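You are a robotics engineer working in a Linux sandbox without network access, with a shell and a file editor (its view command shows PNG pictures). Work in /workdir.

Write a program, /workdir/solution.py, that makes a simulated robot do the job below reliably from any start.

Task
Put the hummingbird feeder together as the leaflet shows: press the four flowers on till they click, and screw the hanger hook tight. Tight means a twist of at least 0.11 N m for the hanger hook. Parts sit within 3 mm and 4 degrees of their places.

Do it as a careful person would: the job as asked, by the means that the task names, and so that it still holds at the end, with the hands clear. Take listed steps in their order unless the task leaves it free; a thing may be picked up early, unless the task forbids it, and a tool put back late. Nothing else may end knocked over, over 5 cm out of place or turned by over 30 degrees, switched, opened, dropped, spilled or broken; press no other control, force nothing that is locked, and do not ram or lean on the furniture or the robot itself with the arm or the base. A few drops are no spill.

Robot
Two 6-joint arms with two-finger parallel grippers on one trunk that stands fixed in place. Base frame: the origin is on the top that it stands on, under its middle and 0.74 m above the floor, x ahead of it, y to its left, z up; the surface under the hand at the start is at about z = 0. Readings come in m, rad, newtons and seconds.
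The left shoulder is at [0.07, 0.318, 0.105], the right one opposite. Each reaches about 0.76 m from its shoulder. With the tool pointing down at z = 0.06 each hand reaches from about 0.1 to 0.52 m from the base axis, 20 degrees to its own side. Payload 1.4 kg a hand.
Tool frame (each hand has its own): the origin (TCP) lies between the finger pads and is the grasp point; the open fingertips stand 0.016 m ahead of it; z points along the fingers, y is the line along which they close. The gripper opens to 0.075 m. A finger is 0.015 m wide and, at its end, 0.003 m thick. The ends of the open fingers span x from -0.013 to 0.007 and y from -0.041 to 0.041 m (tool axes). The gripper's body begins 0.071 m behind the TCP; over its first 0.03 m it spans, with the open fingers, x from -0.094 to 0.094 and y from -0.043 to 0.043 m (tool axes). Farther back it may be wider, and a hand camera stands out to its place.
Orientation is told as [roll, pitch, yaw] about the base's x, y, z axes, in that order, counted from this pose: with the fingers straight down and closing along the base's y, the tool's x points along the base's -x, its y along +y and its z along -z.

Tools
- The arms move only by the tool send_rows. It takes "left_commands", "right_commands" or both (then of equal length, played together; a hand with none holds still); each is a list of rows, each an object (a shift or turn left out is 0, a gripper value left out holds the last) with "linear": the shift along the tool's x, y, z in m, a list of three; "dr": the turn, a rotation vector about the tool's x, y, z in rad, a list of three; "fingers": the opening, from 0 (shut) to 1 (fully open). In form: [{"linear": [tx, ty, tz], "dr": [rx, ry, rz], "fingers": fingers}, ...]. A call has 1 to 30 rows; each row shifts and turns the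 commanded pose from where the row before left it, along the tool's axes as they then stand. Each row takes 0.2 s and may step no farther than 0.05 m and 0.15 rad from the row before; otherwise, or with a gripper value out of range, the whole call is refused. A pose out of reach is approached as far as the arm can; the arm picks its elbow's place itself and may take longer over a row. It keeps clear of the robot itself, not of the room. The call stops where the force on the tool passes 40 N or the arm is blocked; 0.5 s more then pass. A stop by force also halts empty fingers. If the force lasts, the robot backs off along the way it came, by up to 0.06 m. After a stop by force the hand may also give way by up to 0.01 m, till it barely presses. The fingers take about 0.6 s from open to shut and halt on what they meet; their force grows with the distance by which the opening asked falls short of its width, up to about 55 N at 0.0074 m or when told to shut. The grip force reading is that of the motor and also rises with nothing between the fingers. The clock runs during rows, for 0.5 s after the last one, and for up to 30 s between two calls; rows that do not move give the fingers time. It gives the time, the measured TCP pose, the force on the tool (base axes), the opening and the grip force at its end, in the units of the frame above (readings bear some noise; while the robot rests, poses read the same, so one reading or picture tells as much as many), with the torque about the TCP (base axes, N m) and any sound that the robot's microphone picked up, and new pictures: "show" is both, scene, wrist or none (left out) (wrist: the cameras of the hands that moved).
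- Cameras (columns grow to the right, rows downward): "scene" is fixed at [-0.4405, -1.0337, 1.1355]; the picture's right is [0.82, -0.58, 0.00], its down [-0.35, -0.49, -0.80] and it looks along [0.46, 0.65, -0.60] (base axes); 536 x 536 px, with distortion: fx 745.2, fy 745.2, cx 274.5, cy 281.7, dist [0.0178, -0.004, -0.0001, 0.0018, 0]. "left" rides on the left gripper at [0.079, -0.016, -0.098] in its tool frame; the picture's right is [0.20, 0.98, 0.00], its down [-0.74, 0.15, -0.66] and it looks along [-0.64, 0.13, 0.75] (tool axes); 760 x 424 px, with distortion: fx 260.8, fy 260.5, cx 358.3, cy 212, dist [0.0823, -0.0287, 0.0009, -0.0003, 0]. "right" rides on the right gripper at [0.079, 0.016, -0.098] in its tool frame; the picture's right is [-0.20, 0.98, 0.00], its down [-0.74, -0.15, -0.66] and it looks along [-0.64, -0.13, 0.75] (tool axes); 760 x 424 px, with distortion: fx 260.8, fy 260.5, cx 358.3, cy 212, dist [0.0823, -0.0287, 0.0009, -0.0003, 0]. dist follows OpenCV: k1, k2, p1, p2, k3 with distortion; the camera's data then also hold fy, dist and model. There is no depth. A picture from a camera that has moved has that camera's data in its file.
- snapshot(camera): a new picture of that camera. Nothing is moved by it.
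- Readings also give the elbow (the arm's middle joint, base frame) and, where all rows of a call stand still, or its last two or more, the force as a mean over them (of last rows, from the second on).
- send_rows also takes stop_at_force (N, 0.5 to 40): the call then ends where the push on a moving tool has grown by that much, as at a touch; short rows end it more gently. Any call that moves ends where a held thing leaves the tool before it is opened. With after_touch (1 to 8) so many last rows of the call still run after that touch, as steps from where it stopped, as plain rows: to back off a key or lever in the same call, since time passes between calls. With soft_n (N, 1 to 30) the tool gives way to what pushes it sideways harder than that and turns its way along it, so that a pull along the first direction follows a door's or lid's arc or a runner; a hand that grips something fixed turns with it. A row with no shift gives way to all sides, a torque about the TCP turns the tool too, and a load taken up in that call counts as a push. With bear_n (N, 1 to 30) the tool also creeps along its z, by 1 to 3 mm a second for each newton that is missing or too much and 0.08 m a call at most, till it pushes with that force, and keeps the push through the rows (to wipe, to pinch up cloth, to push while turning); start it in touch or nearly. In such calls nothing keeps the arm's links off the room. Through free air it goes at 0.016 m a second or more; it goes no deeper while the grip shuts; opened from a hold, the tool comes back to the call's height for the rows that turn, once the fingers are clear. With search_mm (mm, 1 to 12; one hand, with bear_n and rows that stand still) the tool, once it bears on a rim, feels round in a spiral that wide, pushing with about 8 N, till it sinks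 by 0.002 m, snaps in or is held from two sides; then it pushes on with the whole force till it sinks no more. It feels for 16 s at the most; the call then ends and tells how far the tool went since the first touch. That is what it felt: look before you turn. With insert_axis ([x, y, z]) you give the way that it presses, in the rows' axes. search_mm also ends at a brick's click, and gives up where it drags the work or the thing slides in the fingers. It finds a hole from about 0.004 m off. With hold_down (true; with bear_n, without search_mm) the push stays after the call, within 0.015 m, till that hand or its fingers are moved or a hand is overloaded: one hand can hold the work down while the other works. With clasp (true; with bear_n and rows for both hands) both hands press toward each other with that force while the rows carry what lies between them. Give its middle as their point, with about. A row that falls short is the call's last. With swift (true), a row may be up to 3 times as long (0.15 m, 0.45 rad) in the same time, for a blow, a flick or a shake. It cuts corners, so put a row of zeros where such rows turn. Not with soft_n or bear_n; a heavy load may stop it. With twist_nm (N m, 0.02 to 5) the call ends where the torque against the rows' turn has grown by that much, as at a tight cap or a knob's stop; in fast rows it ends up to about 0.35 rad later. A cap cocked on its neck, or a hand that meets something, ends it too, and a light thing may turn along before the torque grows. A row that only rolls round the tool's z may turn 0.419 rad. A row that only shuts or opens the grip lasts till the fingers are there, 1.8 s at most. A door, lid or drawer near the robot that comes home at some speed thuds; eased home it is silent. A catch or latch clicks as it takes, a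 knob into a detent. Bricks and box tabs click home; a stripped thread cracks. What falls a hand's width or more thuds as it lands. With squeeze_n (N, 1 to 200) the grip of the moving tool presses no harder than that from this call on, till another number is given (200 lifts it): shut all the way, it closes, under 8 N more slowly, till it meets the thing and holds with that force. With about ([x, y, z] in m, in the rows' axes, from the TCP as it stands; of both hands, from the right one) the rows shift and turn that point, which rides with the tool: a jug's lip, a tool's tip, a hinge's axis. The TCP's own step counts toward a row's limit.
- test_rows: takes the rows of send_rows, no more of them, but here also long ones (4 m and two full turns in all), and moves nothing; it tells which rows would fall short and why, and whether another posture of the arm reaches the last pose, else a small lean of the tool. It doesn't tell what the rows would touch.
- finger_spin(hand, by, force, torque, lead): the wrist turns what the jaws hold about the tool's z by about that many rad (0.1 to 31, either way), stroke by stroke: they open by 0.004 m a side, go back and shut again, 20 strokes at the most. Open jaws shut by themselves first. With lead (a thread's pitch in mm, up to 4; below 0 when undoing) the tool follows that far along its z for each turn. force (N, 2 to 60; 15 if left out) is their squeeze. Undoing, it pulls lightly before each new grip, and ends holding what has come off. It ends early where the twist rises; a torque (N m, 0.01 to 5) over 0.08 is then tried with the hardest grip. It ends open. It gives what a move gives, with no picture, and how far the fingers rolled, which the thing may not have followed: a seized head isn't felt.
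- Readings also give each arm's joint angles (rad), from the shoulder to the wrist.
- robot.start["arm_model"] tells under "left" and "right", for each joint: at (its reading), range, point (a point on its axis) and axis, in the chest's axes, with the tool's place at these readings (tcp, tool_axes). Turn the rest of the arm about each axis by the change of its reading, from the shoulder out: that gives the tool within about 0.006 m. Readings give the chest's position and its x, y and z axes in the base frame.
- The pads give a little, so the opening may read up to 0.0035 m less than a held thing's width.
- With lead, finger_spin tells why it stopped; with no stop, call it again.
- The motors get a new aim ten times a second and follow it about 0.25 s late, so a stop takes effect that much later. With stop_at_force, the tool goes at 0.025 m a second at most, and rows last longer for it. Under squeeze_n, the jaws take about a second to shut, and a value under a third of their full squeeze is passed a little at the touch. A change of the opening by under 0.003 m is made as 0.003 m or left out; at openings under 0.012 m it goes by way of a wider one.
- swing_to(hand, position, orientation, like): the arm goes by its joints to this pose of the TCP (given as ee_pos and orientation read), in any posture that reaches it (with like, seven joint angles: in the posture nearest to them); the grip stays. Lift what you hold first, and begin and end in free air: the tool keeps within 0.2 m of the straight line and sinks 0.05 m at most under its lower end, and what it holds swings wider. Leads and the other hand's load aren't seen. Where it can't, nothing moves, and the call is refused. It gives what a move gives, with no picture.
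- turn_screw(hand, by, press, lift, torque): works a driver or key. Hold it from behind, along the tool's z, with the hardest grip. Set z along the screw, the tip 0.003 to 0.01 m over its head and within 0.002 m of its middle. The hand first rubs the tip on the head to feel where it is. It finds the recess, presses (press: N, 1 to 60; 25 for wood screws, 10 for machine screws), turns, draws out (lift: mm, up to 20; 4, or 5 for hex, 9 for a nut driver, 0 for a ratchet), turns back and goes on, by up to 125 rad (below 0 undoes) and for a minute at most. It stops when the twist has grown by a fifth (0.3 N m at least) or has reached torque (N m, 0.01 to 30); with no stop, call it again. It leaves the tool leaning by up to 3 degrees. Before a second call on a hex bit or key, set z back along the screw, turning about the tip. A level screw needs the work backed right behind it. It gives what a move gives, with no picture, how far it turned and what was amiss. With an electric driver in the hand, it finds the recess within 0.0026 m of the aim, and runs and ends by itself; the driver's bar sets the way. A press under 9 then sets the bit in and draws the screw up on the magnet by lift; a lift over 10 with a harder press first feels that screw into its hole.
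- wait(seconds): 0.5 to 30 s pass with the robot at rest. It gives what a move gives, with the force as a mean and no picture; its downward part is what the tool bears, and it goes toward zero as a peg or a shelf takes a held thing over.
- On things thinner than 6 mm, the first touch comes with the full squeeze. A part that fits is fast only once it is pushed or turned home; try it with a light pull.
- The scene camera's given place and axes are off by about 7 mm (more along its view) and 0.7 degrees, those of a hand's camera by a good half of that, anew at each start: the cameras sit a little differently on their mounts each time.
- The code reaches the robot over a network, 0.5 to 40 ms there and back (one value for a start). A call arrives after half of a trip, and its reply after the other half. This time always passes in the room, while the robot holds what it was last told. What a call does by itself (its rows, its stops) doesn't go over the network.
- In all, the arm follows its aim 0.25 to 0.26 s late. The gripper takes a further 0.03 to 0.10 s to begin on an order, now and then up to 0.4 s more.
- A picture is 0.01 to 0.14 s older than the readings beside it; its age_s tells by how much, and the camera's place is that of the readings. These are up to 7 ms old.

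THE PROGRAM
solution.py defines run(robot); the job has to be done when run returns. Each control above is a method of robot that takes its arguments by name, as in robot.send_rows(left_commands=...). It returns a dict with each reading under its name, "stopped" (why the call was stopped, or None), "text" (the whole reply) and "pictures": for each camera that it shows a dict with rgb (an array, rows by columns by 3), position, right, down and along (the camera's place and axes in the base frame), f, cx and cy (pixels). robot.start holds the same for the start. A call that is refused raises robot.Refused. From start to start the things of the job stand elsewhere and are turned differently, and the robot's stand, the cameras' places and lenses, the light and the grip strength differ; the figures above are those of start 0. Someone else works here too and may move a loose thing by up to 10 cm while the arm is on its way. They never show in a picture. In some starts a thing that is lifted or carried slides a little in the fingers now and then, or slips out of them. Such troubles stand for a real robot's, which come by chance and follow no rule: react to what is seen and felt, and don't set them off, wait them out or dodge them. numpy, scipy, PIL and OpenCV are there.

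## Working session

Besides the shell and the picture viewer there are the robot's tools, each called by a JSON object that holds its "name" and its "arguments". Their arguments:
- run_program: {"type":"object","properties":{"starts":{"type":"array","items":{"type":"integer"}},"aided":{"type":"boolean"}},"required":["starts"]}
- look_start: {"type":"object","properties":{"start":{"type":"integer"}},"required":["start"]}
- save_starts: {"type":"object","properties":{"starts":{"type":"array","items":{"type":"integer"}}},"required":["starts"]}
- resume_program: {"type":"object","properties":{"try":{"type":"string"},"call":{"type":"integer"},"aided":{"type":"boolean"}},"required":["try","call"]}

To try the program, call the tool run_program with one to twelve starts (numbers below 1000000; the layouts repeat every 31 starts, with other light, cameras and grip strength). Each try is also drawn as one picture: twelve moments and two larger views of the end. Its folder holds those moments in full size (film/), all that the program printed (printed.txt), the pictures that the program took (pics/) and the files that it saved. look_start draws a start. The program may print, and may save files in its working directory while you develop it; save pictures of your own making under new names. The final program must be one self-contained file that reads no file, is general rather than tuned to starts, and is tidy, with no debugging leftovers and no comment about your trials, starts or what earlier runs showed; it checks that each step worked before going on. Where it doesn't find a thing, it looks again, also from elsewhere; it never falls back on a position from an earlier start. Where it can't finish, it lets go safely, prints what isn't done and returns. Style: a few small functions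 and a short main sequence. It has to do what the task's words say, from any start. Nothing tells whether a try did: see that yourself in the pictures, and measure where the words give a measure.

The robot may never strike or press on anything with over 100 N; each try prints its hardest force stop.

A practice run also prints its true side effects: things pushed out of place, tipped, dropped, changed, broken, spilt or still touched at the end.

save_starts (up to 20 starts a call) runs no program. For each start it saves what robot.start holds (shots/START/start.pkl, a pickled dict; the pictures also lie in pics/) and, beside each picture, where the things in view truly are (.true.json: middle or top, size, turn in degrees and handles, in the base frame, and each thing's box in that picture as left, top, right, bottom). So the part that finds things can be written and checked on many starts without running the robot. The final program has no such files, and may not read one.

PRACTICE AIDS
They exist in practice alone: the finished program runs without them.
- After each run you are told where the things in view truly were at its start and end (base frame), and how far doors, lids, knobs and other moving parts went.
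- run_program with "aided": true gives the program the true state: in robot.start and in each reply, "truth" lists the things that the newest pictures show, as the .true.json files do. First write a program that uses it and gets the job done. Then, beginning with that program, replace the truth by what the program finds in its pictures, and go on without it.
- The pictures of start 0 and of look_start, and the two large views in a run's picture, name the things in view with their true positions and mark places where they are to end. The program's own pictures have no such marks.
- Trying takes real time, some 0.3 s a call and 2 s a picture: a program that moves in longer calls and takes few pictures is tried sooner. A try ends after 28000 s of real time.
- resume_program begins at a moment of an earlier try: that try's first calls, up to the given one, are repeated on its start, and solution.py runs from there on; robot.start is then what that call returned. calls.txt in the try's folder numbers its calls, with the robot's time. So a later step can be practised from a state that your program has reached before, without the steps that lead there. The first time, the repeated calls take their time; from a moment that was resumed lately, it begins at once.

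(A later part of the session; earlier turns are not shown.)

```bash
cd /workdir; cat src/e_scene.py
```

```text
# ---------------------------------------------------------------- finding things

CELL = .004
GRID = np.stack(np.meshgrid(np.arange(-.2, .9, CELL), np.arange(-.9, .9, CELL), [0], indexing='ij'), -1)[:, :, 0]


def spread(frame, shifts, turns):
    """The covariance of a pose that may be shifted along and turned about a frame's axes."""
    axes = np.kron(np.eye(2), frame[:3, :3])
    return axes @ np.diag(np.r_[shifts, turns] ** 2) @ axes.T


def on_table(shape, shift, height):
    """The covariance of the pose of a part that lies on the table."""
    if shape is HOOK:
        return spread(np.eye(4), (shift, shift, height + .003), [.1] * 3)
    return spread(np.eye(4), (shift, shift, height), [3 * height] * 3)


def on_grid(plan, points):
    return sample(plan, (points - GRID[0, 0])[..., 1::-1] / CELL)


def distance(mask):
    """How far each cell of a mask lies from the nearest cell outside it."""
    return CELL * cv2.distanceTransform(np.uint8(mask), cv2.DIST_L2, 5)


def annulus_mean(plan, inner, outer):
    """Each cell's mean over a ring round it; NaN where less than half of that ring is seen."""
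    steps = np.arange(-int(outer / CELL), int(outer / CELL) + 1) * CELL
    radius = np.hypot(steps, steps[:, None])
    kernel = np.float32((radius >= inner) & (radius <= outer))
    total, seen = (cv2.filter2D(np.float32(x), -1, kernel / kernel.sum(), borderType=cv2.BORDER_CONSTANT)
                   for x in (np.nan_to_num(plan), np.isfinite(plan)))
    return total / np.where(seen > .55, seen, np.nan)


def lying(plan, nut):
    """The hook's pose, from the place of its nut and the way in which the plan shows a thin line."""
    def ridge(angle):
        line = nut[:3, 3] + np.arange(.016, .064, CELL)[:, None] * heading(angle)
        middle, left, right = on_grid(plan, line + np.array([0, -.008, .008])[:, None, None] * heading(angle + rad(90)))
        return np.clip(np.nan_to_num(middle - np.maximum(left, right)), -.1, .1).mean()

    angle = max(rad(np.arange(0, 360, 3)), key=ridge)
    axes = np.c_[heading(angle + rad(90)), UP, heading(angle)]
    return pose(nut[:3, 3] + .013 * UP - .016 * heading(angle), axes) if ridge(angle) > .02 else None


class Sighting:
    """A shape's pose as one picture showed it; it moves along as the arm's errors are learnt."""

    def __init__(self, view, shape, fit, quality):
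        self.arm, self.joints, self.lead, self.shape = view.arm, view.joints, view.lead, shape
        self.frame, self.share, self.quality, self.range = fit.frame, fit.share, quality, norm(fit.frame[:3, 3])
        axes, doubt = np.kron(np.eye(2), view.eye[:3, :3]), inv(fit.information + 30 * np.eye(6))
        self.doubt, self.rest = axes @ doubt @ axes.T, axes @ doubt @ fit.pull

    def pose(self, change=0):
        return self.arm.model(self.joints, self.lead, change)[0] @ self.arm.mount @ self.frame

    @cached_property
    def slope(self):
        now = self.pose()
        return np.transpose([gap(now, self.pose(change)) for change in 1e-4 * np.eye(len(ERRORS))]) / 1e-4


class View(Picture):
    """A picture together with the posture of the arm that took it."""

    def __init__(self, arm, data=None):
        super().__init__(data or arm.picture())
        self.arm, self.opening, self.hidden = arm, arm.opening, arm.screen()
        self.joints, self.lead = arm.joints, arm.aim - arm.joints

    @property
    def eye(self):
        return self.arm.model(self.joints, self.lead)[0] @ self.arm.mount

    def plan(self, image, height):
        """An image as seen from above on a level plane; NaN where it is hidden or seen too flatly."""
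        eye, pixels = self.eye, np.full(GRID.shape[:2] + (2,), -9.)
        near = norm(GRID[..., :2] - eye[:2, 3], axis=2) < 2.2 * (eye[2, 3] - height)
        points = apply(inv(eye), GRID[near] + height * UP)
        pixels[near] = np.where(points[:, 2:] > .02, self.project(points), -9)
        return sample(np.where(self.hidden, np.nan, image), pixels)

    def search(self, shape, height=.003):
        """Sightings of all that looks like this shape lying on the table."""
        colour, contrast, inner, outer, levels = shape.sign
        image = np.maximum(self.maps[colour], np.percentile(self.maps[colour][self.hidden == 0], 20))
        plans = [self.plan(image, level) for level in levels]
        score = np.nan_to_num(np.min([annulus_mean(plan, inner, outer)
                                      - annulus_mean(plan, outer + .006, 1.2 * outer + .015) for plan in plans], 0))
        peaks = (score > .25 * contrast) & (score == grown(score, int(max(outer, .015) / CELL)))
        guesses = [pose(GRID[x, y]) for x, y in np.argwhere(peaks)[np.argsort(-score[peaks])[:12]]]
        if shape is HOOK:
            guesses = [lying(plans[0], guess) for guess in guesses]
        return [self.locate(shape, guess, on_table(shape, .012, height)) for guess in guesses if guess is not None]

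    def locate(self, shape, guess, doubt, turns=None):
        """The best fit of a shape near a pose; doubt is that pose's covariance, its own turn aside."""
        eye = self.eye
        frame, axes = inv(eye) @ guess, np.kron(np.eye(2), eye[:3, :3])
        reach = np.clip(1.3 * self.focus[0] * doubt.diagonal()[:3].max() ** .5 / norm(frame[:3, 3]), 5, 30)
        doubt = axes.T @ doubt @ axes + spread(frame, (0, 0, 0), (0, 0, .3))
        fit = self.fit(shape, frame, doubt, self.hidden, np.geomspace(reach, 4, int(reach / 5) + 2))
        if fit.share > .25:
            spins = [spun(rad(angle)) for angle in turns or shape.turns]
            fits = [self.fit(shape, frame @ spin, doubt, self.hidden, (5, 3), fit.frame @ spin) for spin in spins]
            best = np.argmax([fit.share + .015 * (fit is fits[0]) for fit in fits])
            fit = self.fit(shape, frame @ spins[best], doubt, self.hidden, (3, 2, 2), fits[best].frame)
        return Sighting(self, shape, fit, fit.share * np.clip(self.contrast(shape, fit.frame), 0, 1))

    def contrast(self, shape, frame):
        """How far a shape's colour stands out from what is round it; 1 is as far as it should."""
        (colour, usual), hidden, mask = shape.sign[:2], self.hidden, 0
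        for name, pieces in shape.layers:
            hidden, mask = hidden + mask, self.paint(pieces, frame)[0]
            if name == colour:
                break
        inside, outside = (self.maps[colour][part > hidden] for part in (mask, grown(mask, 6) - grown(mask, 2)))
        return (np.percentile(inside, 35) - np.median(outside)) / usual if min(len(inside), len(outside)) > 15 else 0


def find_mount(views):
    """Where the camera sits on the hand, from the open fingers in the mean of some pictures."""
    picture = Picture({**views[0].data, 'rgb': np.mean([view.data['rgb'] for view in views], 0)})
    frame, lever = inv(MOUNTS[views[0].arm.hand]), np.eye(6)
    lever[:3, 3:] = np.cross(np.eye(3), frame[:3, 3]).T
    doubt = lever @ spread(np.eye(4), (.003, .003, .006), [.005] * 3) @ lever.T
    fingers = Shape('fingers', [('dark', jaws(views[0].opening))])
    fits = [picture.fit(fingers, frame, doubt, picture.paint([PALM], frame)[0],
                        (16, 12, 8, 5, 3, 2, 2), raised(frame, depth)) for depth in (-.007, 0, .007)]
    return inv(max(fits, key=lambda fit: fit.share).frame)


def calibrate(arms, tracks):
    """Fit the arms' errors so that the sightings in each track agree and stand level on the table."""
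    count = len(ERRORS)
    prior = np.r_[np.tile(ERRORS, len(arms)), np.ones(2 * len(tracks))] ** -2
    for _ in range(2):
        misses, slopes = [], []
        for k, track in enumerate(tracks):
            poses = [sighting.pose() for sighting in track]
            middle = np.mean(poses, 0)[:3, 3] * [1, 1, 0]
            for sighting, found in zip(track, poses):
                slope, first = np.zeros((5, len(prior))), count * arms.index(sighting.arm)
                slope[:, first:first + count] = sighting.slope[:5]
                slope[[0, 1], count * len(arms) + 2 * k + np.arange(2)] = -1
                noise = np.diag(np.repeat([.0003 + .003 * sighting.range, .004], [3, 2]) ** 2)
                white = inv(np.linalg.cholesky(sighting.doubt[:5, :5] + noise))
                miss = np.r_[found[:3, 3] - middle, np.cross(UP, found[:3, 2])[:2]]
                misses.append(white @ (miss + sighting.rest[:5]))
                slopes.append(white @ slope)
        if not misses:
            return
        misses, slopes = np.array(misses), np.array(slopes)
        drift, weight = np.r_[np.ravel([arm.errors for arm in arms]), np.zeros(2 * len(tracks))], np.ones(len(misses))
        for scale in (30, 15, 8, 5, 3, 3, 3, 3):
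            weighted = (slopes * weight[:, None, None]).reshape(-1, len(prior)).T
            step = -np.linalg.solve(weighted @ slopes.reshape(-1, len(prior)) + np.diag(prior),
                                    weighted @ misses.ravel() + prior * drift)
            weight = 1 / (1 + ((misses + slopes @ step) ** 2).sum(1) / scale ** 2)
        for arm, change in zip(arms, step[:count * len(arms)].reshape(-1, count)):
            arm.errors = arm.errors + change


def rank(sightings):
    """The sightings that are good enough, the best first."""
    return sorted((seen for seen in sightings if seen.quality > .45), key=lambda seen: -seen.quality / (seen.range + 1))


def group(sightings, within):
    """Sightings gathered by place, the best supported group first."""
    groups = []
    for sighting in rank(sightings):
        place = sighting.pose()[:2, 3]
        near = [track for middle, track in groups if norm(middle - place) < within]
        if near:
            near[0].append(sighting)
        else:
            groups.append((place, [sighting]))
    return sorted((track for _, track in groups), key=support, reverse=True)


def support(track):
    return sum(sighting.quality ** 4 for sighting in track)


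def find_clutter(views, taken):
    """Likely heights of all that is not plain table top; taken marks where the parts lie."""
    rough = []
    for view in views:
        red, green, blue = np.log(np.moveaxis(view.maps['rgb'], -1, 0) + 8)
        plans = [view.plan(image, 0) for image in (green, 3 * (red - green), 3 * (blue - green))]
        rough.append(norm([plan - annulus_mean(plan, 0, .016) for plan in plans], axis=0))
    rough = np.ma.median(np.ma.masked_invalid(rough), 0).filled(.3)
    rough = cv2.GaussianBlur(np.minimum(rough, .3), (0, 0), 1)
    taken = distance(~taken) < .022
    plain = taken | (rough < np.median(rough[~taken & (distance(~taken) < .03)]) + .05)
    labels = cv2.connectedComponents(np.uint8(distance(plain) > .02))[1]
    free = plain & (distance(~np.isin(labels, labels[taken & (labels > 0)])) < .03)
    _, labels, sizes, _ = cv2.connectedComponentsWithStats(np.uint8(distance(~free) > .012))
    large = np.float32((labels > 0) & (sizes[labels, cv2.CC_STAT_AREA] * CELL ** 2 > .01) & (GRID[..., 0] > .2))
    behind = np.nanmax([on_grid(large, share * GRID) for share in np.arange(.6, 1, .01)], 0) > .5
    free &= taken | ~behind
    return np.minimum(.02 * ~free + 2 * distance(~free), .28).astype(np.float32)
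```

```bash
cd /workdir; cat src/f_bench.py
```

```text
# ---------------------------------------------------------------- the bench and all that is on it

SWEEPS = [[[rad(turn + more), *lift, 1.35, 1.65] for turn in (-40, 0, 40, 80)]
          + [[rad(turn + more), *lift, 1.79, -1.65] for turn in (85, 45, 5, -35)]
          for more, *lift in ((0, -.6, 1.7, 1.35), (-20, 0, 1.1, 1.45))]       # near the arm's base, and farther out
KIT = (RING, COVER, FLOWER, FLOWER, FLOWER, FLOWER, MOAT, HOOK)
SPINS = np.array([spun(rad(angle)) for angle in range(0, 360, 15)])
HOVER, CLEAR = .05, .022
PADS = np.array([-.002, 0, .008])       # where the fingers pinch
ROLL = np.array([-.044, 0, -.065])      # where the wrist's roll axis leaves the palm
HOOK_GRASPS = [(HOOK.grip, along, .011, [0]) for along in (.06, .075, .045)] + [     # grip, place, depth, skews
    (Grip(.003, .0245, .045, .3), .019, .008, [0]), (Grip(.003, .003, .055, 1.5), .058, .011, [0, -22, 22, -44, 44])]
SWEEP, SLACK = 1.57, .28                # the wrist's roll each way, and how far the hook's loop trails it


@dataclass(eq=False)
class Part:
    shape: Shape
    pose: np.ndarray
    track: list         # its sightings since it last moved
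    failed: tuple = ()  # the grips with which it did not come along

    def points(self):
        return apply(self.pose, np.concatenate(self.shape.pieces))


@dataclass
class Plan:
    cost: float
    arm: Arm = None
    grip: Grip = None
    pitch: float = 0
    grasp: np.ndarray = None    # the tool's pose where it takes the part
    release: np.ndarray = None  # and where it lets go of it


def pinch(place, yaw, pitch, tips):
    """The tool's pose with its pads at a place, leaning about the line along which they close."""
    axes = rot(yaw * UP) @ DOWN @ rot((0, -pitch, 0))
    height = tips + .008 * np.cos(pitch) + .0084 * abs(np.sin(pitch))
    return pose(np.r_[place[:2], height] - axes @ PADS, axes)


def astride(arm, top, rolls):
    """Postures with the hand as upright as can be and the middle of its palm, where it rolls, at a place."""
    turns = [rot(bearing(top - arm.base) * UP) @ DOWN @ rot((0, -lean, 0)) for lean in rad(range(7))]
    joints = arm.reach(np.array([pose(top - axes @ ROLL, axes) for axes in turns]))
    return np.array([np.r_[joints[np.isfinite(joints[:, 0]).argmax(), :5], -arm.side * roll] for roll in rolls])


def grasps(part, pitch):
    """Ways to take a part: grips, each with poses of the tool that leave the part sitting alike in the hand."""
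    frame, grip = part.pose, part.shape.grip
    if part.shape is HOOK:
        return [(grip, [pinch(place, bearing(side * frame[:, 2]) + skew, pitch, max(grip.tips, place[2] - depth))
                        for skew in rad(skews)])
                for grip, along, depth, skews in HOOK_GRASPS for place in [apply(frame, along * UP)] for side in (-1, 1)]
    if part.shape is STANDING:
        groups = [[(apply(frame, .09 * UP), bearing(side * frame[:, 0]))] for side in (1, -1)]
    elif part.shape is RING:
        gaps = bearing(frame[:, 0]) + rad(np.arange(22.5, 360, 45))
        groups = [[(frame[:3, 3] + .0955 * heading(at), at + side) for at in gaps] for side in rad((90, -90))]
    else:
        groups = [[(frame[:3, 3], yaw) for yaw in rad(range(0, 360, 15))]]
    return [(grip, [pinch(place, yaw, pitch, grip.tips) for place, yaw in group]) for group in groups]


def raise_map(heights, pieces):
    for piece in pieces:
        corners = cv2.convexHull(np.int32((piece - GRID[0, 0])[:, 1::-1] / CELL * 16))
        heights = np.maximum(heights, cv2.fillConvexPoly(0 * heights, corners, float(piece[:, 2].max()), 8, 4))
    return heights


def crowding(points, heights):
    """How near each of these sets of points comes to the table and to things on it."""
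    near = sum(weight * np.maximum(np.nanmax(on_grid(grown(heights, cells), points) - points[..., 2], 1), 0)
               for cells, weight in ((0, 60), (2, 20), (5, 5)))
    return near + 1000 * np.maximum(.001 - points[..., 2].min(1), 0)


class Bench:
    """What is known of the table, the parts and the arms."""

    def __init__(self, robot):
        self.robot, self.arms = robot, [Arm(robot, 'left'), Arm(robot, 'right')]
        self.parts, self.tracks, self.fitted, self.tight = [], [], [], False
        self.clutter, self.table = np.zeros(GRID.shape[:2], np.float32), False

    def part(self, *shapes):
        """The loose part of such a shape that lies nearest to the feeder."""
        parts = [part for part in self.parts if part.shape in shapes]
        if not parts:
            raise Trouble(f'the {shapes[0].name} is not to be seen')
        return min(parts, key=lambda part: norm((part.pose - self.feeder.pose)[:2, 3]))

    @property
    def feeder(self):
        return self.parts[0]

    def sweep(self, arm, postures):
        """Views from these postures, which also show where the camera sits on the hand."""
        views = []
        for posture in postures:
            arm.follow([posture], 1.3)
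            views.append(View(arm))
        arm.follow([REST], 1.3)
        arm.mount = find_mount(views)
        for view in views:
            view.hidden = arm.screen()
        return views

    def survey(self):
        """Look all over the table with both hands, and again from elsewhere if a part is not found."""
        views, tracks = [], self.tracks
        for arm in self.arms:
            arm.relax()
            arm.follow([np.r_[arm.joints[0], REST[1:]]])
        for postures in SWEEPS:
            views += [view for arm in self.arms for view in self.sweep(arm, postures)]
            self.tracks = [*tracks]
            self.study(views)
            sure = [part for part in self.parts if support(part.track) > (.3 if part.shape.name == HOOK.name else 1)]
            if len(sure) + len(self.fitted) > len(KIT):
                break
        if not self.parts:
            raise Trouble('the dish is not to be seen')
        taken = self.heights(clutter=False) > 0
        for part in self.parts:
            taken |= (norm(GRID - part.pose[:3, 3], axis=2) < part.shape.radius) & (part.shape is not HOOK)
        self.clutter = find_clutter(views, taken)
        self.table = cv2.fillConvexPoly(np.uint8(taken), cv2.convexHull(np.argwhere(taken | self.table)[:, ::-1]), 1) > 0

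    def make_way(self, arm):
        """Draw the other arm back."""
        for other in self.arms:
            if other is not arm and abs(other.joints - REST).max() > .2:
                self.travel(other, REST)

    def travel(self, arm, joints, **options):
        """Take an arm to a posture, with its hand and load passing over the other parts."""
        points = np.concatenate([hand(arm.opening), *arm.cargo()])
        hang = max(-(points @ tool[2, :3]).min() for tool in arm.chain(np.array([arm.joints, joints]))[0])
        top = max([TIP] + [part.points()[:, 2].max() for part in self.parts if part is not arm.load])
        arm.travel(joints, top + CLEAR + hang, **options)

    def study(self, views):
        """Find the feeder and the parts that are still to go on it, the large ones first; learn the arms' errors."""
        def check(seen, height):
            guess, doubt = grounded(seen.shape, seen.pose()), on_table(seen.shape, .012, height)
            return rank([seen] + [view.locate(seen.shape, guess, doubt, (0,)) for view in views if view.joints is not seen.joints])

        def find(kind, height, within):
            shapes, count = [kind] + [STANDING] * (kind is HOOK), wanted.count(kind)
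            tracks = group([seen for view in views for shape in shapes for seen in view.search(shape, height)], within)
            tracks = [track if support(track) > 1.5 else check(track[0], height) for track in tracks[:count + 3]]
            print('   ', kind.name, [round(support(t), 2) for t in tracks])  # DEV
            tracks = [track for track in sorted(tracks, key=support, reverse=True)[:count] if support(track) > .2]
            self.tracks += tracks * (kind is not HOOK)
            return [Part(track[0].shape, None, track) for track in tracks]

        def settle():
            calibrate(self.arms, self.tracks)
            print('found', [(p.shape.name[-4:], round(float(support(p.track)), 1)) for p in self.parts])  # DEV
            for part in self.parts:
                part.pose = grounded(part.shape, part.track[0].pose())

        wanted = [assembly(self.fitted) if self.fitted else DISH, *KIT[len(self.fitted):]]
        self.parts = find(wanted[0], .015, .1)
        if not self.parts:
            return
        self.parts += [part for kind in (RING, COVER) if kind in wanted for part in find(kind, .015, .1)]
        settle()
        views = [copy(view) for view in views]
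        for view in views:
            view.hidden = view.hidden + view.paint(self.feeder.shape.pieces, inv(view.eye) @ self.feeder.pose)[0]
        self.parts += [part for kind in (FLOWER, MOAT, HOOK) if kind in wanted for part in find(kind, .003, .025)]
        settle()

    def join(self, part, seat):
        """Count a part to the feeder, whose frame is squared to the base anew."""
        feeder, turn = self.feeder, spun(bearing(self.feeder.pose[:, 0]))
        self.fitted = [(shape, turn @ at) for shape, at in self.fitted]
        self.fitted.append((part.shape, pose(apply(turn, seat[:3, 3])) @ spun(bearing(part.pose[:, 0]))))
        self.parts.remove(part)
        feeder.shape = assembly(self.fitted)
        feeder.pose = pose((part if part.shape in (RING, COVER) else feeder).pose[:3, 3] * [1, 1, 0])

    def heights(self, *skip, clutter=True):
        """How high things stand on each cell of the table."""
        robot = [lathe((50, 60)), lathe((20, 300))] + [box((-37, 37), (-109, 109), [70]) + arm.base for arm in self.arms]
        parts = [apply(part.pose, piece) for part in self.parts if part not in skip for piece in part.shape.pieces]
        return raise_map(self.clutter * clutter, robot + parts)

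    def effort(self, arm, tools, rise, opening, heights):
        """How hard it is for an arm to bring its tool straight down to each of these poses."""
        joints, costs = arm.reach(np.array([tools, raised(tools, rise)])), np.full(len(tools), np.inf)
        able = np.isfinite(joints).all((0, 2))
        if able.any():
            joints, points = joints[:, able], hand(opening)
            costs[able] = (crowding(np.concatenate([apply(tools[able], points), arm.wrist(joints[0])], 1), heights)
                           + (np.maximum(*(arm.cramp(postures, points) for postures in joints)) / .009) ** 2
                           + ((.05 / arm.margin(joints)) ** 2 + .03 * joints[..., 5] ** 2 + .1 * joints[..., 1] ** 2
                              + (.45 / joints[..., 2]) ** 4).max(0))
        return costs

    def awkward(self, arm):
        """How hard it is for an arm to roll its hand over the feeder."""
        postures = astride(arm, apply(self.feeder.pose, (TIP + CROWN) * UP), np.linspace(-SWEEP, SWEEP + SLACK, 12))
        if np.isnan(postures).any():
            return np.inf
        tools = arm.model(postures)[0]
        costs = crowding(apply(tools, hand(.075)), self.heights(self.feeder)) + 100 * arm.cramp(postures, hand(.075))
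        return costs.max() + 20 * norm(tools[6, :2, 2])

    def plan(self, part, goals, rise, toll=0, pitches=range(-20, 50, 10), lean=2):
        """The easiest way to take a part and to lower it by rise onto one of the goals, each with its toll."""
        heights, best = self.heights(part), Plan(np.inf)
        for pitch in sorted(rad(pitches), key=abs):
            for grip, tools in grasps(part, pitch):
                tools, shutting = np.array(tools), np.linspace(grip.width, grip.gape, 4)
                swept = [piece for opening in shutting for piece in jaws(opening)[:4]]
                if part.shape is HOOK:
                    swept += [apply(inv(tools[0]) @ part.pose, np.outer((.01, .03, .09, .115), UP)) + .003 * tools[0, 2, :3]]
                least = 3 * crowding(apply(tools, np.concatenate(swept)), heights) + lean * pitch ** 2
                least += grip.toll + part.failed.count(grip)
                for arm in self.arms if least.min() + np.min(toll) < best.cost else ():
                    costs = least + self.effort(arm, tools, HOVER, grip.gape, heights)
                    grasp, cost = tools[costs.argmin()], costs.min()
                    if cost + np.min(toll) < best.cost:
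                        releases = goals @ inv(part.pose) @ tools[0]
                        costs = cost + toll + self.effort(arm, releases, rise, grip.gape, heights)
                        if costs.min() < best.cost:
                            best = Plan(costs.min(), arm, grip, pitch, grasp, releases[costs.argmin()])
        return best

    def homes(self):
        """The arms that have the feeder within easy reach, or else the nearest one."""
        ranges = [norm(arm.base - self.feeder.pose[:3, 3]) for arm in self.arms]
        return [arm for arm, far in zip(self.arms, ranges) if far <= max(min(ranges), .345)]

    def room(self, part):
        """The toll for putting a part on each cell of the table, by how little room it has there."""
        heights = self.heights(part)
        room = distance(heights == 0) - part.shape.radius
        if part is self.feeder:
            room = np.minimum(distance(heights == 0) + .02, distance(heights < .2) - .08) - RING.radius
        for other in self.parts:
            if other is not part and (other is self.feeder or other.shape is RING):
                room = np.minimum(room, norm(GRID - other.pose[:3, 3], axis=2) - RING.radius - part.shape.radius)
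        return np.float32(.01 / np.maximum(room - .01, 1e-6))

    def plan_shift(self, part, stand=False):
        """The easiest way to move a part to a free place that suits an arm near the feeder."""
        bases, room = np.array([arm.base for arm in self.homes()]), self.room(part)
        places = GRID[::7, ::7][self.table[::7, ::7]]
        tolls = 30 * (norm(places - bases[:, None], axis=2) - .28) ** 2 + on_grid(room, places[None])
        cells = np.argsort(tolls.min(0))[:60]
        centred = np.eye(4) if stand else pose(-centre(part) * [1, 1, 0]) @ grounded(part.shape, part.pose)
        goals = np.concatenate([pose(place) @ SPINS @ centred for place in places[cells]])
        tolls = np.repeat(tolls[:, cells], len(SPINS), axis=1)
        if stand:
            return self.plan(part, goals, HOVER, tolls.min(0), (35,), 0)
        if part.shape is HOOK:
            outward = goals[:, :3, 3] - bases[:, None]
            tolls += 3 * np.maximum((goals[:, :3, 2] * outward).sum(2) / norm(outward, axis=2) + .7, 0) ** 2
            tolls += on_grid(room, apply(goals, np.outer((.015, .1), UP))).max(1)
        return self.plan(part, goals, HOVER, tolls.min(0), range(-40, 60, 10))

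    def vantages(self, arm, part, tool):
        """Postures near a tool pose from which a part is seen well, each from another side; the best first."""
        across = rot((bearing(tool[:, 1]) - rad(90)) * UP)
        tools = np.array([pose(across @ (-x, y, z)) @ tool @ pose(axes=rot((0, -lean, 0))) for y, x, (z, lean)
                          in product((-.12, -.06, 0, .06, .12), (-.04, 0, .04, .08), ((0, 0), (.04, 0), (.025, .2)))])
        eyes, clear = inv(tools @ arm.mount) @ part.pose, 1 - arm.screen(arm.cargo())
        clear[:15], clear[-15:] = 0, 0
        costs = [1.5 * apart(tool, other) + 3 * norm(gap(tool, other)[3:]) ** 2 for other in tools]
        costs += .5 * self.effort(arm, tools, 0, .075, self.heights())
        for _, pieces in part.shape.layers:
            pixels = arm.camera.project(apply(eyes, np.concatenate(pieces)))
            costs -= np.nan_to_num(sample(clear, pixels)).mean(1) / len(part.shape.layers)
        best = sorted((min(side, key=costs.item) for side in np.arange(len(tools)).reshape(5, -1)), key=costs.item)
        print('   vantage', (gap(tool, tools[best[0]])[:3] @ across).round(3), costs[best[:3]].round(2))  # DEV
        return [arm.reach(tools[k]) for k in best[:3] if costs[k] < costs.min() + .7]

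    def note(self, part, view, seen):
        """Take a sighting as a part's pose; learn from it if the part lies flat on the table."""
        if part.shape is not HOOK and (part.shape is not RING or seen.pose()[2, 3] < .01):
            if not part.track or norm((seen.pose() - part.track[-1].pose())[:2, 3]) > .02:
                part.track = []
                self.tracks.append(part.track)
            part.track.append(seen)
            calibrate(self.arms, self.tracks)
            seen = view.locate(part.shape, grounded(part.shape, seen.pose()), on_table(part.shape, .005, .002), (0,))
        part.pose = seen.pose()

    def spot(self, part, view, shift=.012):
        """Find a part in a view, where it was or, if it may have been shifted far, anywhere near."""
        turns = (0,) if shift < .01 else None
        seen = view.locate(part.shape, grounded(part.shape, part.pose), on_table(part.shape, shift, .004), turns)
        print('   spot', part.shape.name, round(seen.quality, 2), round(seen.share, 2), (1000 * (seen.pose() - part.pose)[:3, 3]).round(1))  # DEV
        keep(view, 'spot%.0f' % (100 * seen.quality))  # DEV
        if seen.share < .7 and shift > .01:
            others = [other.pose[:2, 3] for other in self.parts if other.shape is part.shape and other is not part]
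            found = [seen for seen in view.search(part.shape)
                     if seen.quality > .5 and all(norm(seen.pose()[:2, 3] - at) > .02 for at in others)]
            seen = max([seen, *found], key=lambda seen: seen.share)
        found = seen.share > (.5 if part is self.feeder else .6) and seen.quality > .3
        if found:
            self.note(part, view, seen)
        return found


def centre(part):
    return apply(part.pose, (part.shape is HOOK) * .055 * UP)


def grounded(shape, frame):
    """The nearest pose in which a part lies on the table."""
    if shape is HOOK:
        return raised(frame, np.clip(apply(frame, .019 * UP)[2], .0124, .023) - apply(frame, .019 * UP)[2])
    return pose(frame[:3, 3] * [1, 1, 0], rot(bearing(frame[:, 0]) * UP))
```

```bash
cd /workdir; cat src/g_task.py
```

```text
# ---------------------------------------------------------------- picking and placing

NUDGES = [.001 * max(k - 1, 0) ** .5 * heading(2.4 * k) for k in range(18)]


def inspect(arm, view):
    """Find the load in a view from the hand, and hide it from further fits; returns how well it matches."""
    shape, tool = arm.load.shape, arm.tool
    doubt = spread(tool, (.003, .002, .0015), (.03, .06, .03))
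    seen = view.locate(shape, tool @ arm.held, doubt, None if shape in (FLOWER, HOOK) else (0,))
    print('   held', round(seen.share, 2), (1000 * gap(arm.held, arm.mount @ seen.frame)).round(1))  # DEV
    keep(view, 'held%.0f' % (100 * seen.share))  # DEV
    if seen.share > .4:
        arm.held = arm.mount @ seen.frame
    view.hidden = arm.screen(arm.cargo())
    return seen.share


def glance(arm):
    """A view from the hand, in which a load is checked."""
    view = View(arm)
    if arm.load:
        if not arm.holds():
            raise Slip(f'the {arm.load.shape.name} slipped')
        inspect(arm, view)
    return view


def outlooks(bench, arm, part, tool):
    """Views of a part from several vantages near a tool pose."""
    for joints in filter(arm.allows, bench.vantages(arm, part, tool)):
        with suppress(Stop):
            bench.travel(arm, joints, opening=None if arm.load else .075)
            yield glance(arm)


def look(bench, arm, part, tool):
    """Find a part from near a tool pose; the hook together with the ring, on which it may lie."""
    for view in outlooks(bench, arm, part, tool):
        for other in bench.parts:
            if part.shape is HOOK and other.shape is RING:
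                bench.spot(other, view)
        if bench.spot(part, view):
            return view
    raise Trouble(f'the {part.shape.name} is not where it was')


def lower(arm, tool, beyond=.004, step=.01):
    """Lower the tool step by step onto a pose and a little beyond; returns by how much it misses it."""
    drift, start = np.zeros(3), gap(tool, arm.tool)[2]
    for height in np.linspace(start, -beyond, 2 + int(max(start + beyond, 0) / step))[1:]:
        bias = arm.bias
        with suppress(Stop):
            arm.move(pose(height * UP - drift) @ tool, .3)
        miss = gap(raised(tool, height), arm.tool)[:3]
        tell(arm, 'down %.0f' % (1000 * height), raised(tool, height))  # DEV
        if miss[2] > .002:
            arm.bias = bias
        if miss[2] > .0055:
            break
        drift += miss * [.4, .4, 0]
    return miss + height * UP


def seize(arm, part, grasp, grip):
    """Shut the fingers on a part and lift it; tells whether it came along."""
    arm.hold = grip
    arm.move(raised(grasp, .04), opening=grip.gape)
    if lower(arm, grasp, 0, .017)[2] < .004 or lower(arm, grasp, .003)[2] < .011:
        with suppress(Stop):
            arm.grip(0)
    tell(arm, 'shut', grasp, part)  # DEV
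    if arm.holds():
        tool, skew = arm.tool, wrap(bearing(arm.tool[:, 1]) + rad(90) - bearing(part.pose[:, 2]), np.pi)
        place = turned(part.pose, skew, apply(tool, PADS)) if part.shape is HOOK else part.pose
        arm.load, arm.held, arm.source, part.track = part, inv(tool) @ place, tool, []
        arm.move(raised(grasp, .02), .4)
        if inspect(arm, View(arm)) < .3:
            lower(arm, tool, 0)
            arm.load = None
    if not arm.load:
        arm.grip(grip.gape)
        part.failed += (grip,)
    arm.move(raised(grasp, HOVER))
    return arm.load is part


def feasible(bench, part, planner):
    """The planner's first plan whose postures the arm can take."""
    for _ in range(20):
        plan = planner()
        if plan.arm is None:
            break
        print(' take', part.shape.name, plan.arm.hand, 'cost %.2f pitch %.0f' % (plan.cost, np.degrees(plan.pitch)), plan.arm.reach(plan.grasp).round(2), plan.grip.gape)  # DEV
        bench.make_way(plan.arm)
        if all(map(plan.arm.allows, plan.arm.reach(np.array([plan.grasp, raised(plan.grasp, HOVER), plan.release])))):
            return plan
    raise Trouble(f'the {part.shape.name} is out of reach')


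def take(bench, part, planner):
    """Pick a part up as the planner says, after a close look at it; returns the plan."""
    for leeway in np.linspace(.01, .04, 8):
        plan = feasible(bench, part, planner)
        look(bench, plan.arm, part, raised(plan.grasp, HOVER))
        tools = [tool for grip, tools in grasps(part, plan.pitch) if grip is plan.grip for tool in tools]
        grasp = min(tools, key=lambda tool: apart(tool, plan.grasp))
        if apart(grasp, plan.grasp) < leeway and seize(plan.arm, part, grasp, plan.grip):
            return plan
    raise Trouble(f'there is no way to take the {part.shape.name}')


def let_go(arm, rise):
    part, arm.load = arm.load, None
    with suppress(Stop):
        arm.grip(max(arm.hold.gape, part.shape.grip.gape))
    part.pose = arm.tool @ arm.held
    arm.move(raised(arm.tool, rise))


def set_down(bench, arm, release):
    """Carry the load to a place on the table, given by the tool's pose there."""
    part = arm.load
    bench.travel(arm, arm.reach(raised(release, HOVER)))
    glance(arm)
    if part.shape.name == HOOK.name:
        part.shape = STANDING if (arm.tool @ arm.held)[2, 2] > .7 else HOOK
    lower(arm, grounded(part.shape, arm.tool @ arm.held) @ inv(arm.held), .003, .017)
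    let_go(arm, HOVER + .05 * (part.shape is STANDING))
    part.pose = grounded(part.shape, part.pose)


def shift(bench, part):
    """Move a part to a better place on the table."""
    plan = take(bench, part, lambda: bench.plan_shift(part))
    set_down(bench, plan.arm, plan.release)


def fetch(bench, part, planner):
    """Pick a part up as the planner says, after moving it nearer if need be."""
    for bearable in (1, 2.5, 6):
        if planner().cost < max(bearable, bench.plan_shift(part).cost + .6):
            break
        shift(bench, part)
    return take(bench, part, planner)


def stand(bench, hook):
    """Stand the lying hook up on the table, so that it can be taken from above."""
    plan = fetch(bench, hook, lambda: bench.plan_shift(hook, stand=True))
    set_down(bench, plan.arm, plan.release)


def fouls(part, other, reach):
    """Whether a part comes this near to the middle of the bands of a ring round the other."""
    return (abs(norm((part.points() - other.pose[:3, 3])[:, :2], axis=1) - .083) < reach).any()


def make_room(bench):
    """Move the hook off the ring, what lies where the ring is to go, and the feeder if it stands badly."""
    feeder, loose = bench.feeder, [part for part in bench.parts[1:] if part.shape is not RING]
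    for ring in [part for part in bench.parts if part.shape is RING]:
        for part in loose:
            if fouls(part, feeder, .022) or part.shape is HOOK and fouls(part, ring, .018):
                shift(bench, part)
    trouble = min(map(bench.awkward, bench.arms)) + 10 * any(fouls(part, feeder, .018) for part in loose)
    if not bench.fitted:
        trouble += 200 * bench.clutter[norm(GRID - feeder.pose[:3, 3], axis=2) < RING.radius].max()
    print(' awkward %.1f' % trouble)  # DEV
    if trouble > 1.5 and len(bench.fitted) <= KIT.index(MOAT) and bench.plan_shift(feeder).cost < min(trouble, 10):
        shift(bench, feeder)


# ---------------------------------------------------------------- putting parts on the feeder

TWIRL = np.linspace(.1, .7, 7)       # the hook's first turn, in rad


def upright(frame, on):
    """The pose at the origin of another and along its z that is otherwise turned like this one."""
    return on @ spun(2 * np.arctan2(*Rotation.from_matrix(on[:3, :3].T @ frame[:3, :3]).as_quat()[2:]))


def press(arm):
    """Press down ever harder, till something clicks."""
    joints, aim, tool, clicks = arm.joints, arm.aim, arm.tool, arm.clicks
    with suppress(Stop):
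        for force in (10, 16, 21, 26):
            arm.send(np.linspace(arm.aim, arm.strain(joints, force), 4)[1:], rest=2)
            tell(arm, 'press %d' % force, tool)  # DEV
            if arm.clicks > clicks or norm(gap(tool, arm.tool)[:3]) > .01 or norm(arm.reply[arm.hand + '_contact_force']) > 31:
                break
        arm.send(np.linspace(arm.aim, aim, 4)[1:])


def seats(bench, shape):
    """The free places for a part, in the feeder's frame."""
    places = [rim.mean(0)[:2] for rim in ports(bench.fitted)] if shape is FLOWER else [(0, 0)]
    return [pose((*place, shape.seat[0])) for place in places]


def sight(bench, arm):
    """Look at the load over the feeder; returns where it is from the feeder's foot."""
    bench.spot(bench.feeder, glance(arm), .004)
    return apply(inv(bench.feeder.pose), (arm.tool @ arm.held)[:3, 3])


def start_thread(bench, arm):
    """Give the held hook a first turn on the rod; tells whether a light pull then takes the feeder along."""
    feeder, offset = bench.feeder, sight(bench, arm)
    print('   offset', (1000 * offset).round(1))  # DEV
    if norm(offset[:2]) > .004:
        return False
    axis = (arm.tool @ arm.held)[:3, 3]
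    path = arm.reach(np.array([raised(turned(arm.tool, -angle, axis), -.002) for angle in TWIRL]))
    arm.follow(path[arm.margin(path) > .1], .6)
    sight(bench, arm)
    tool = arm.tool
    tell(arm, 'turned', tool)  # DEV
    arm.move(raised(tool, .012), .4)
    view = glance(arm)
    seen = max((view.locate(feeder.shape, guess, on_table(feeder.shape, .003, .003), (0,))
                for guess in (feeder.pose, arm.tool @ inv(tool) @ feeder.pose)), key=lambda seen: seen.share)
    rise = gap(feeder.pose, seen.pose())[2]
    tell(arm, 'pulled %.1f rise %.1f share %.2f' % (1000 * gap(tool, arm.tool)[2], 1000 * rise, seen.share), tool)  # DEV
    if rise < gap(tool, arm.tool)[2] / 2:
        return False
    lower(arm, tool, .002)
    return True


def goes_on(bench, arm, tool, leeway):
    """Lower the load onto its seat; tells whether it is on, and by how much the tool misses its pose."""
    clicks, miss = arm.clicks, lower(arm, tool)
    if arm.load.shape is STANDING:
        return start_thread(bench, arm), miss
    if arm.load.shape is FLOWER:
        if miss[2] < leeway:
            press(arm)
        return arm.clicks > clicks, miss
    return miss[2] < .0055, miss


def offer(bench, part):
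    """Fetch a part and put it on its seat; returns the arm, which still holds it, and the seat."""
    def planner():
        goals = np.concatenate([feeder.pose @ seat @ SPINS for seat in seats(bench, part.shape)])
        return bench.plan(part, goals, TIP + CLEAR - floor, lean=4)

    def goal(height):
        return upright(plan.release @ arm.held, feeder.pose @ raised(seat, height - floor)) @ inv(arm.held)

    feeder, (floor, entry) = bench.feeder, part.shape.seat
    plan = fetch(bench, part, planner)
    arm = plan.arm
    seat = min(seats(bench, part.shape), key=lambda seat: norm((feeder.pose @ seat - plan.release @ arm.held)[:3, 3]))
    for nudges, leeway in zip(np.reshape(NUDGES, (3, -1, 3)), (.004, .0055, .007)):
        look(bench, arm, feeder, goal(TIP + CLEAR))
        arm.move(goal(TIP + CLEAR))
        drift = np.zeros(3)
        for nudge in nudges:
            arm.move(pose(nudge - drift) @ goal(entry + .014), .4)
            sight(bench, arm)
            done, miss = goes_on(bench, arm, pose(nudge - drift) @ goal(floor), leeway)
            if done:
                return arm, seat
            drift += (miss - drift) * [.5, .5, 0]
            arm.move(raised(arm.tool, .008), .4)
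        arm.move(goal(TIP + CLEAR), .4)
    raise Trouble(f'the {part.shape.name} does not go on')


def confirm(bench, arm, part, seat):
    """See that a part sits on its seat, from several sides if need be; returns the view that shows it."""
    feeder, doubt = bench.feeder, spread(np.eye(4), (.002, .002, .003), [.03] * 3)
    feeder.track = []
    arm.grip(.075)
    for view in chain([View(arm)], outlooks(bench, arm, feeder, arm.tool)):
        if part.shape not in (RING, COVER):
            bench.spot(feeder, view, .008)
        seen = view.locate(part.shape, upright(part.pose, feeder.pose @ seat), doubt, (0,))
        keep(view, 'placed')  # DEV
        place = seen.pose()
        print('   placed', part.shape.name, round(seen.share, 2), (1000 * (place - feeder.pose @ seat)[:3, 3]).round(1), 'tilt', np.degrees(place[:2, 2]).round(1))  # DEV
        if seen.share > .4 and norm(gap(feeder.pose @ seat, place)[:3]) < .008 and norm(place[:2, 2]) < rad(6):
            part.pose = place
            return view
    raise Trouble(f'the {part.shape.name} does not sit right')


def fit_on(bench, shape):
    """Put the next part on the feeder."""
    part = bench.part(shape, *[STANDING] * (shape is HOOK))
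    if part.shape is HOOK:
        stand(bench, part)
    arm, seat = offer(bench, part)
    let_go(arm, max(HOVER, TIP + .01 - shape.seat[0]))
    view = confirm(bench, arm, part, seat)
    bench.join(part, seat)
    bench.spot(bench.feeder, view, .004)
    tell(arm, 'done', arm.tool, part)  # DEV
```

```bash
cd /workdir; cat src/h_screw.py; cat dev/driver_full.py dev/mk.sh dev/tr.sh
```

```text
# ---------------------------------------------------------------- screwing the hook tight

PITCH, RUN = .001, 7        # the thread's pitch, and the half turns for which it runs free
TIGHT = .23                 # N m beyond the wrist's friction; twice what is asked


def roll(arm, posture):
    """Roll the hand with the hook's loop between its fingers; the loop may knock about in them."""
    for _ in range(5):
        try:
            return arm.follow([posture], rest=2)
        except Slip:
            pass


def tighten(arm, force, friction):
    """Hold the feeder down by the hook's top and roll on in small steps; tells whether the hook is tight."""
    lower(arm, raised(arm.tool, -.006), .008, .004)
    aim = arm.strain(arm.joints, force, ROLL)
    arm.send(np.linspace(arm.aim, np.r_[aim[:5], arm.aim[5]], 4)[1:])
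    for angle in np.arange(-arm.side * arm.joints[5], SWEEP + SLACK + .1, .09):
        try:
            arm.send([np.r_[aim[:5], -arm.side * angle]], rest=2)
        except Slip:
            print('   slip')  # DEV
            continue
        tell(arm, 'roll %.2f twist %.2f' % (angle, arm.twist()), arm.tool)  # DEV
        if arm.twist() > friction + TIGHT:
            return True
    return False


def screw(bench):
    """Turn the hook by its loop, half a turn at a time, till it is tight."""
    def crown(stroke):
        return apply(feeder.pose, (HOOK.seat[0] + CROWN + .006 - PITCH * min(stroke, RUN + 1) / 2) * UP)

    def beside(height):
        return pinch(crown(0), bearing(crown(0) - arm.base), rad(30), crown(0)[2] + height)

    feeder, arm, frictions = bench.feeder, min(bench.arms, key=bench.awkward), []
    bench.make_way(arm)
    view = look(bench, arm, feeder, beside(.005))
    seen = view.locate(STANDING, feeder.pose @ bench.fitted[-1][1], spread(np.eye(4), [.002] * 3, [.01] * 3))
    keep(view, 'loop')  # DEV
    print('   loop', round(seen.quality, 2), np.degrees(bearing(seen.pose()[:, 0])).round())  # DEV
    arm.move(beside(.005))
    arm.move(beside(-.04))
    arm.follow(astride(arm, crown(0), [0]), .5)
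    start = wrap(bearing(arm.tool[:, 0]) - bearing(seen.pose()[:, 0]), np.pi)
    for stroke in range(RUN + 8):
        first, last = astride(arm, crown(stroke), [start, SWEEP + SLACK])
        arm.follow([first])
        arm.grip(.013)
        arm.grip(.002)
        tell(arm, 'stroke %d' % stroke, arm.model(first)[0])  # DEV
        if stroke <= RUN:
            roll(arm, last)
            frictions.append(arm.twist())
            tell(arm, 'rolled %.2f' % arm.twist(), arm.model(last)[0])  # DEV
        else:
            bench.tight = tighten(arm, min(2 * stroke + 2, 26), np.median(frictions))
            roll(arm, astride(arm, crown(stroke), [-arm.side * arm.joints[5] - .12])[0])
        arm.grip(.075)
        if bench.tight:
            break
        bench.spot(feeder, View(arm))
        save(arm.robot, 's%d' % stroke, bench)  # DEV
        start = -SWEEP
    arm.follow(astride(arm, crown(0), [0]))
    arm.follow([arm.reach(beside(-.04))], .5)
    arm.move(beside(.02))
    if not bench.tight:
        raise Trouble('the hook does not get tight')


# ---------------------------------------------------------------- the job

ATTEMPTS = 4        # at any one stage of the job


def withdraw(bench):
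    """Put back what a hand still holds, and draw the arms back."""
    for arm in bench.arms:
        if arm.load and arm.holds():
            arm.barred = arm.barred[:1]
            set_down(bench, arm, arm.source)
        arm.load = None
        if abs(arm.joints - REST).max() > .2:
            arm.grip(.075)
            bench.travel(arm, REST)


def assemble(bench):
    """Look over the table, and do what is still to be done."""
    bench.survey()
    save(bench.robot, 'p%d' % len(bench.fitted), bench, report=True)  # DEV
    for shape in KIT[len(bench.fitted):]:
        make_room(bench)
        fit_on(bench, shape)
        save(bench.robot, 'p%d' % len(bench.fitted), bench)  # DEV
    screw(bench)


def attempt(step, bench):
    """Take a step; tells whether it worked."""
    try:
        step(bench)
    except Exception as trouble:
        isinstance(trouble, (Trouble, bench.robot.Refused)) or __import__('traceback').print_exc(file=__import__('sys').stdout)  # DEV
        print(f'Trouble: {trouble}.')
        save(bench.robot, 'trouble', bench)  # DEV
        return False
    return True


def run(robot):
    bench, stages = Bench(robot), []
    while stages.count(len(bench.fitted)) < ATTEMPTS:
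        attempt(assemble, bench)
        any(attempt(withdraw, bench) for _ in range(3))
        if bench.tight:
            return print('The feeder is put together.')
        stages.append(len(bench.fitted))
    undone = [f'fitting the {shape.name}' for shape in KIT[len(bench.fitted):]] + ['screwing the hook tight']
    print('Not done:', ', '.join(undone))
import sys; sys.path.insert(0,'/workdir/dev')
import rec
C=rec.build()
rec.LIMIT[0]=1300
def run(robot):
    rec.main(robot,C.run)
#!/bin/bash
# builds the self-contained program
cd /workdir; python - <<'P'
import sys; sys.path.insert(0,'dev')
import rec
open('solution.py','w').write(rec.source(dev=False).rstrip()+'\n')
P
python -m py_compile solution.py && wc solution.py; python -m pyflakes solution.py 2>&1 | head; awk 'length>120' solution.py | wc -l
#!/bin/bash
# tr.sh RUN [N lines before] [which trouble]
awk -v n=${2:-14} -v k=${3:-1} '{a[NR]=$0} /^Trouble:/{c++; if(c==k){for(i=NR-n;i<=NR;i++) print substr(a[i],1,190); exit}}' /workdir/runs/$1/log.txt | sed -E 's/ +/ /g; s/ dish \[[^]]*\]//'
```

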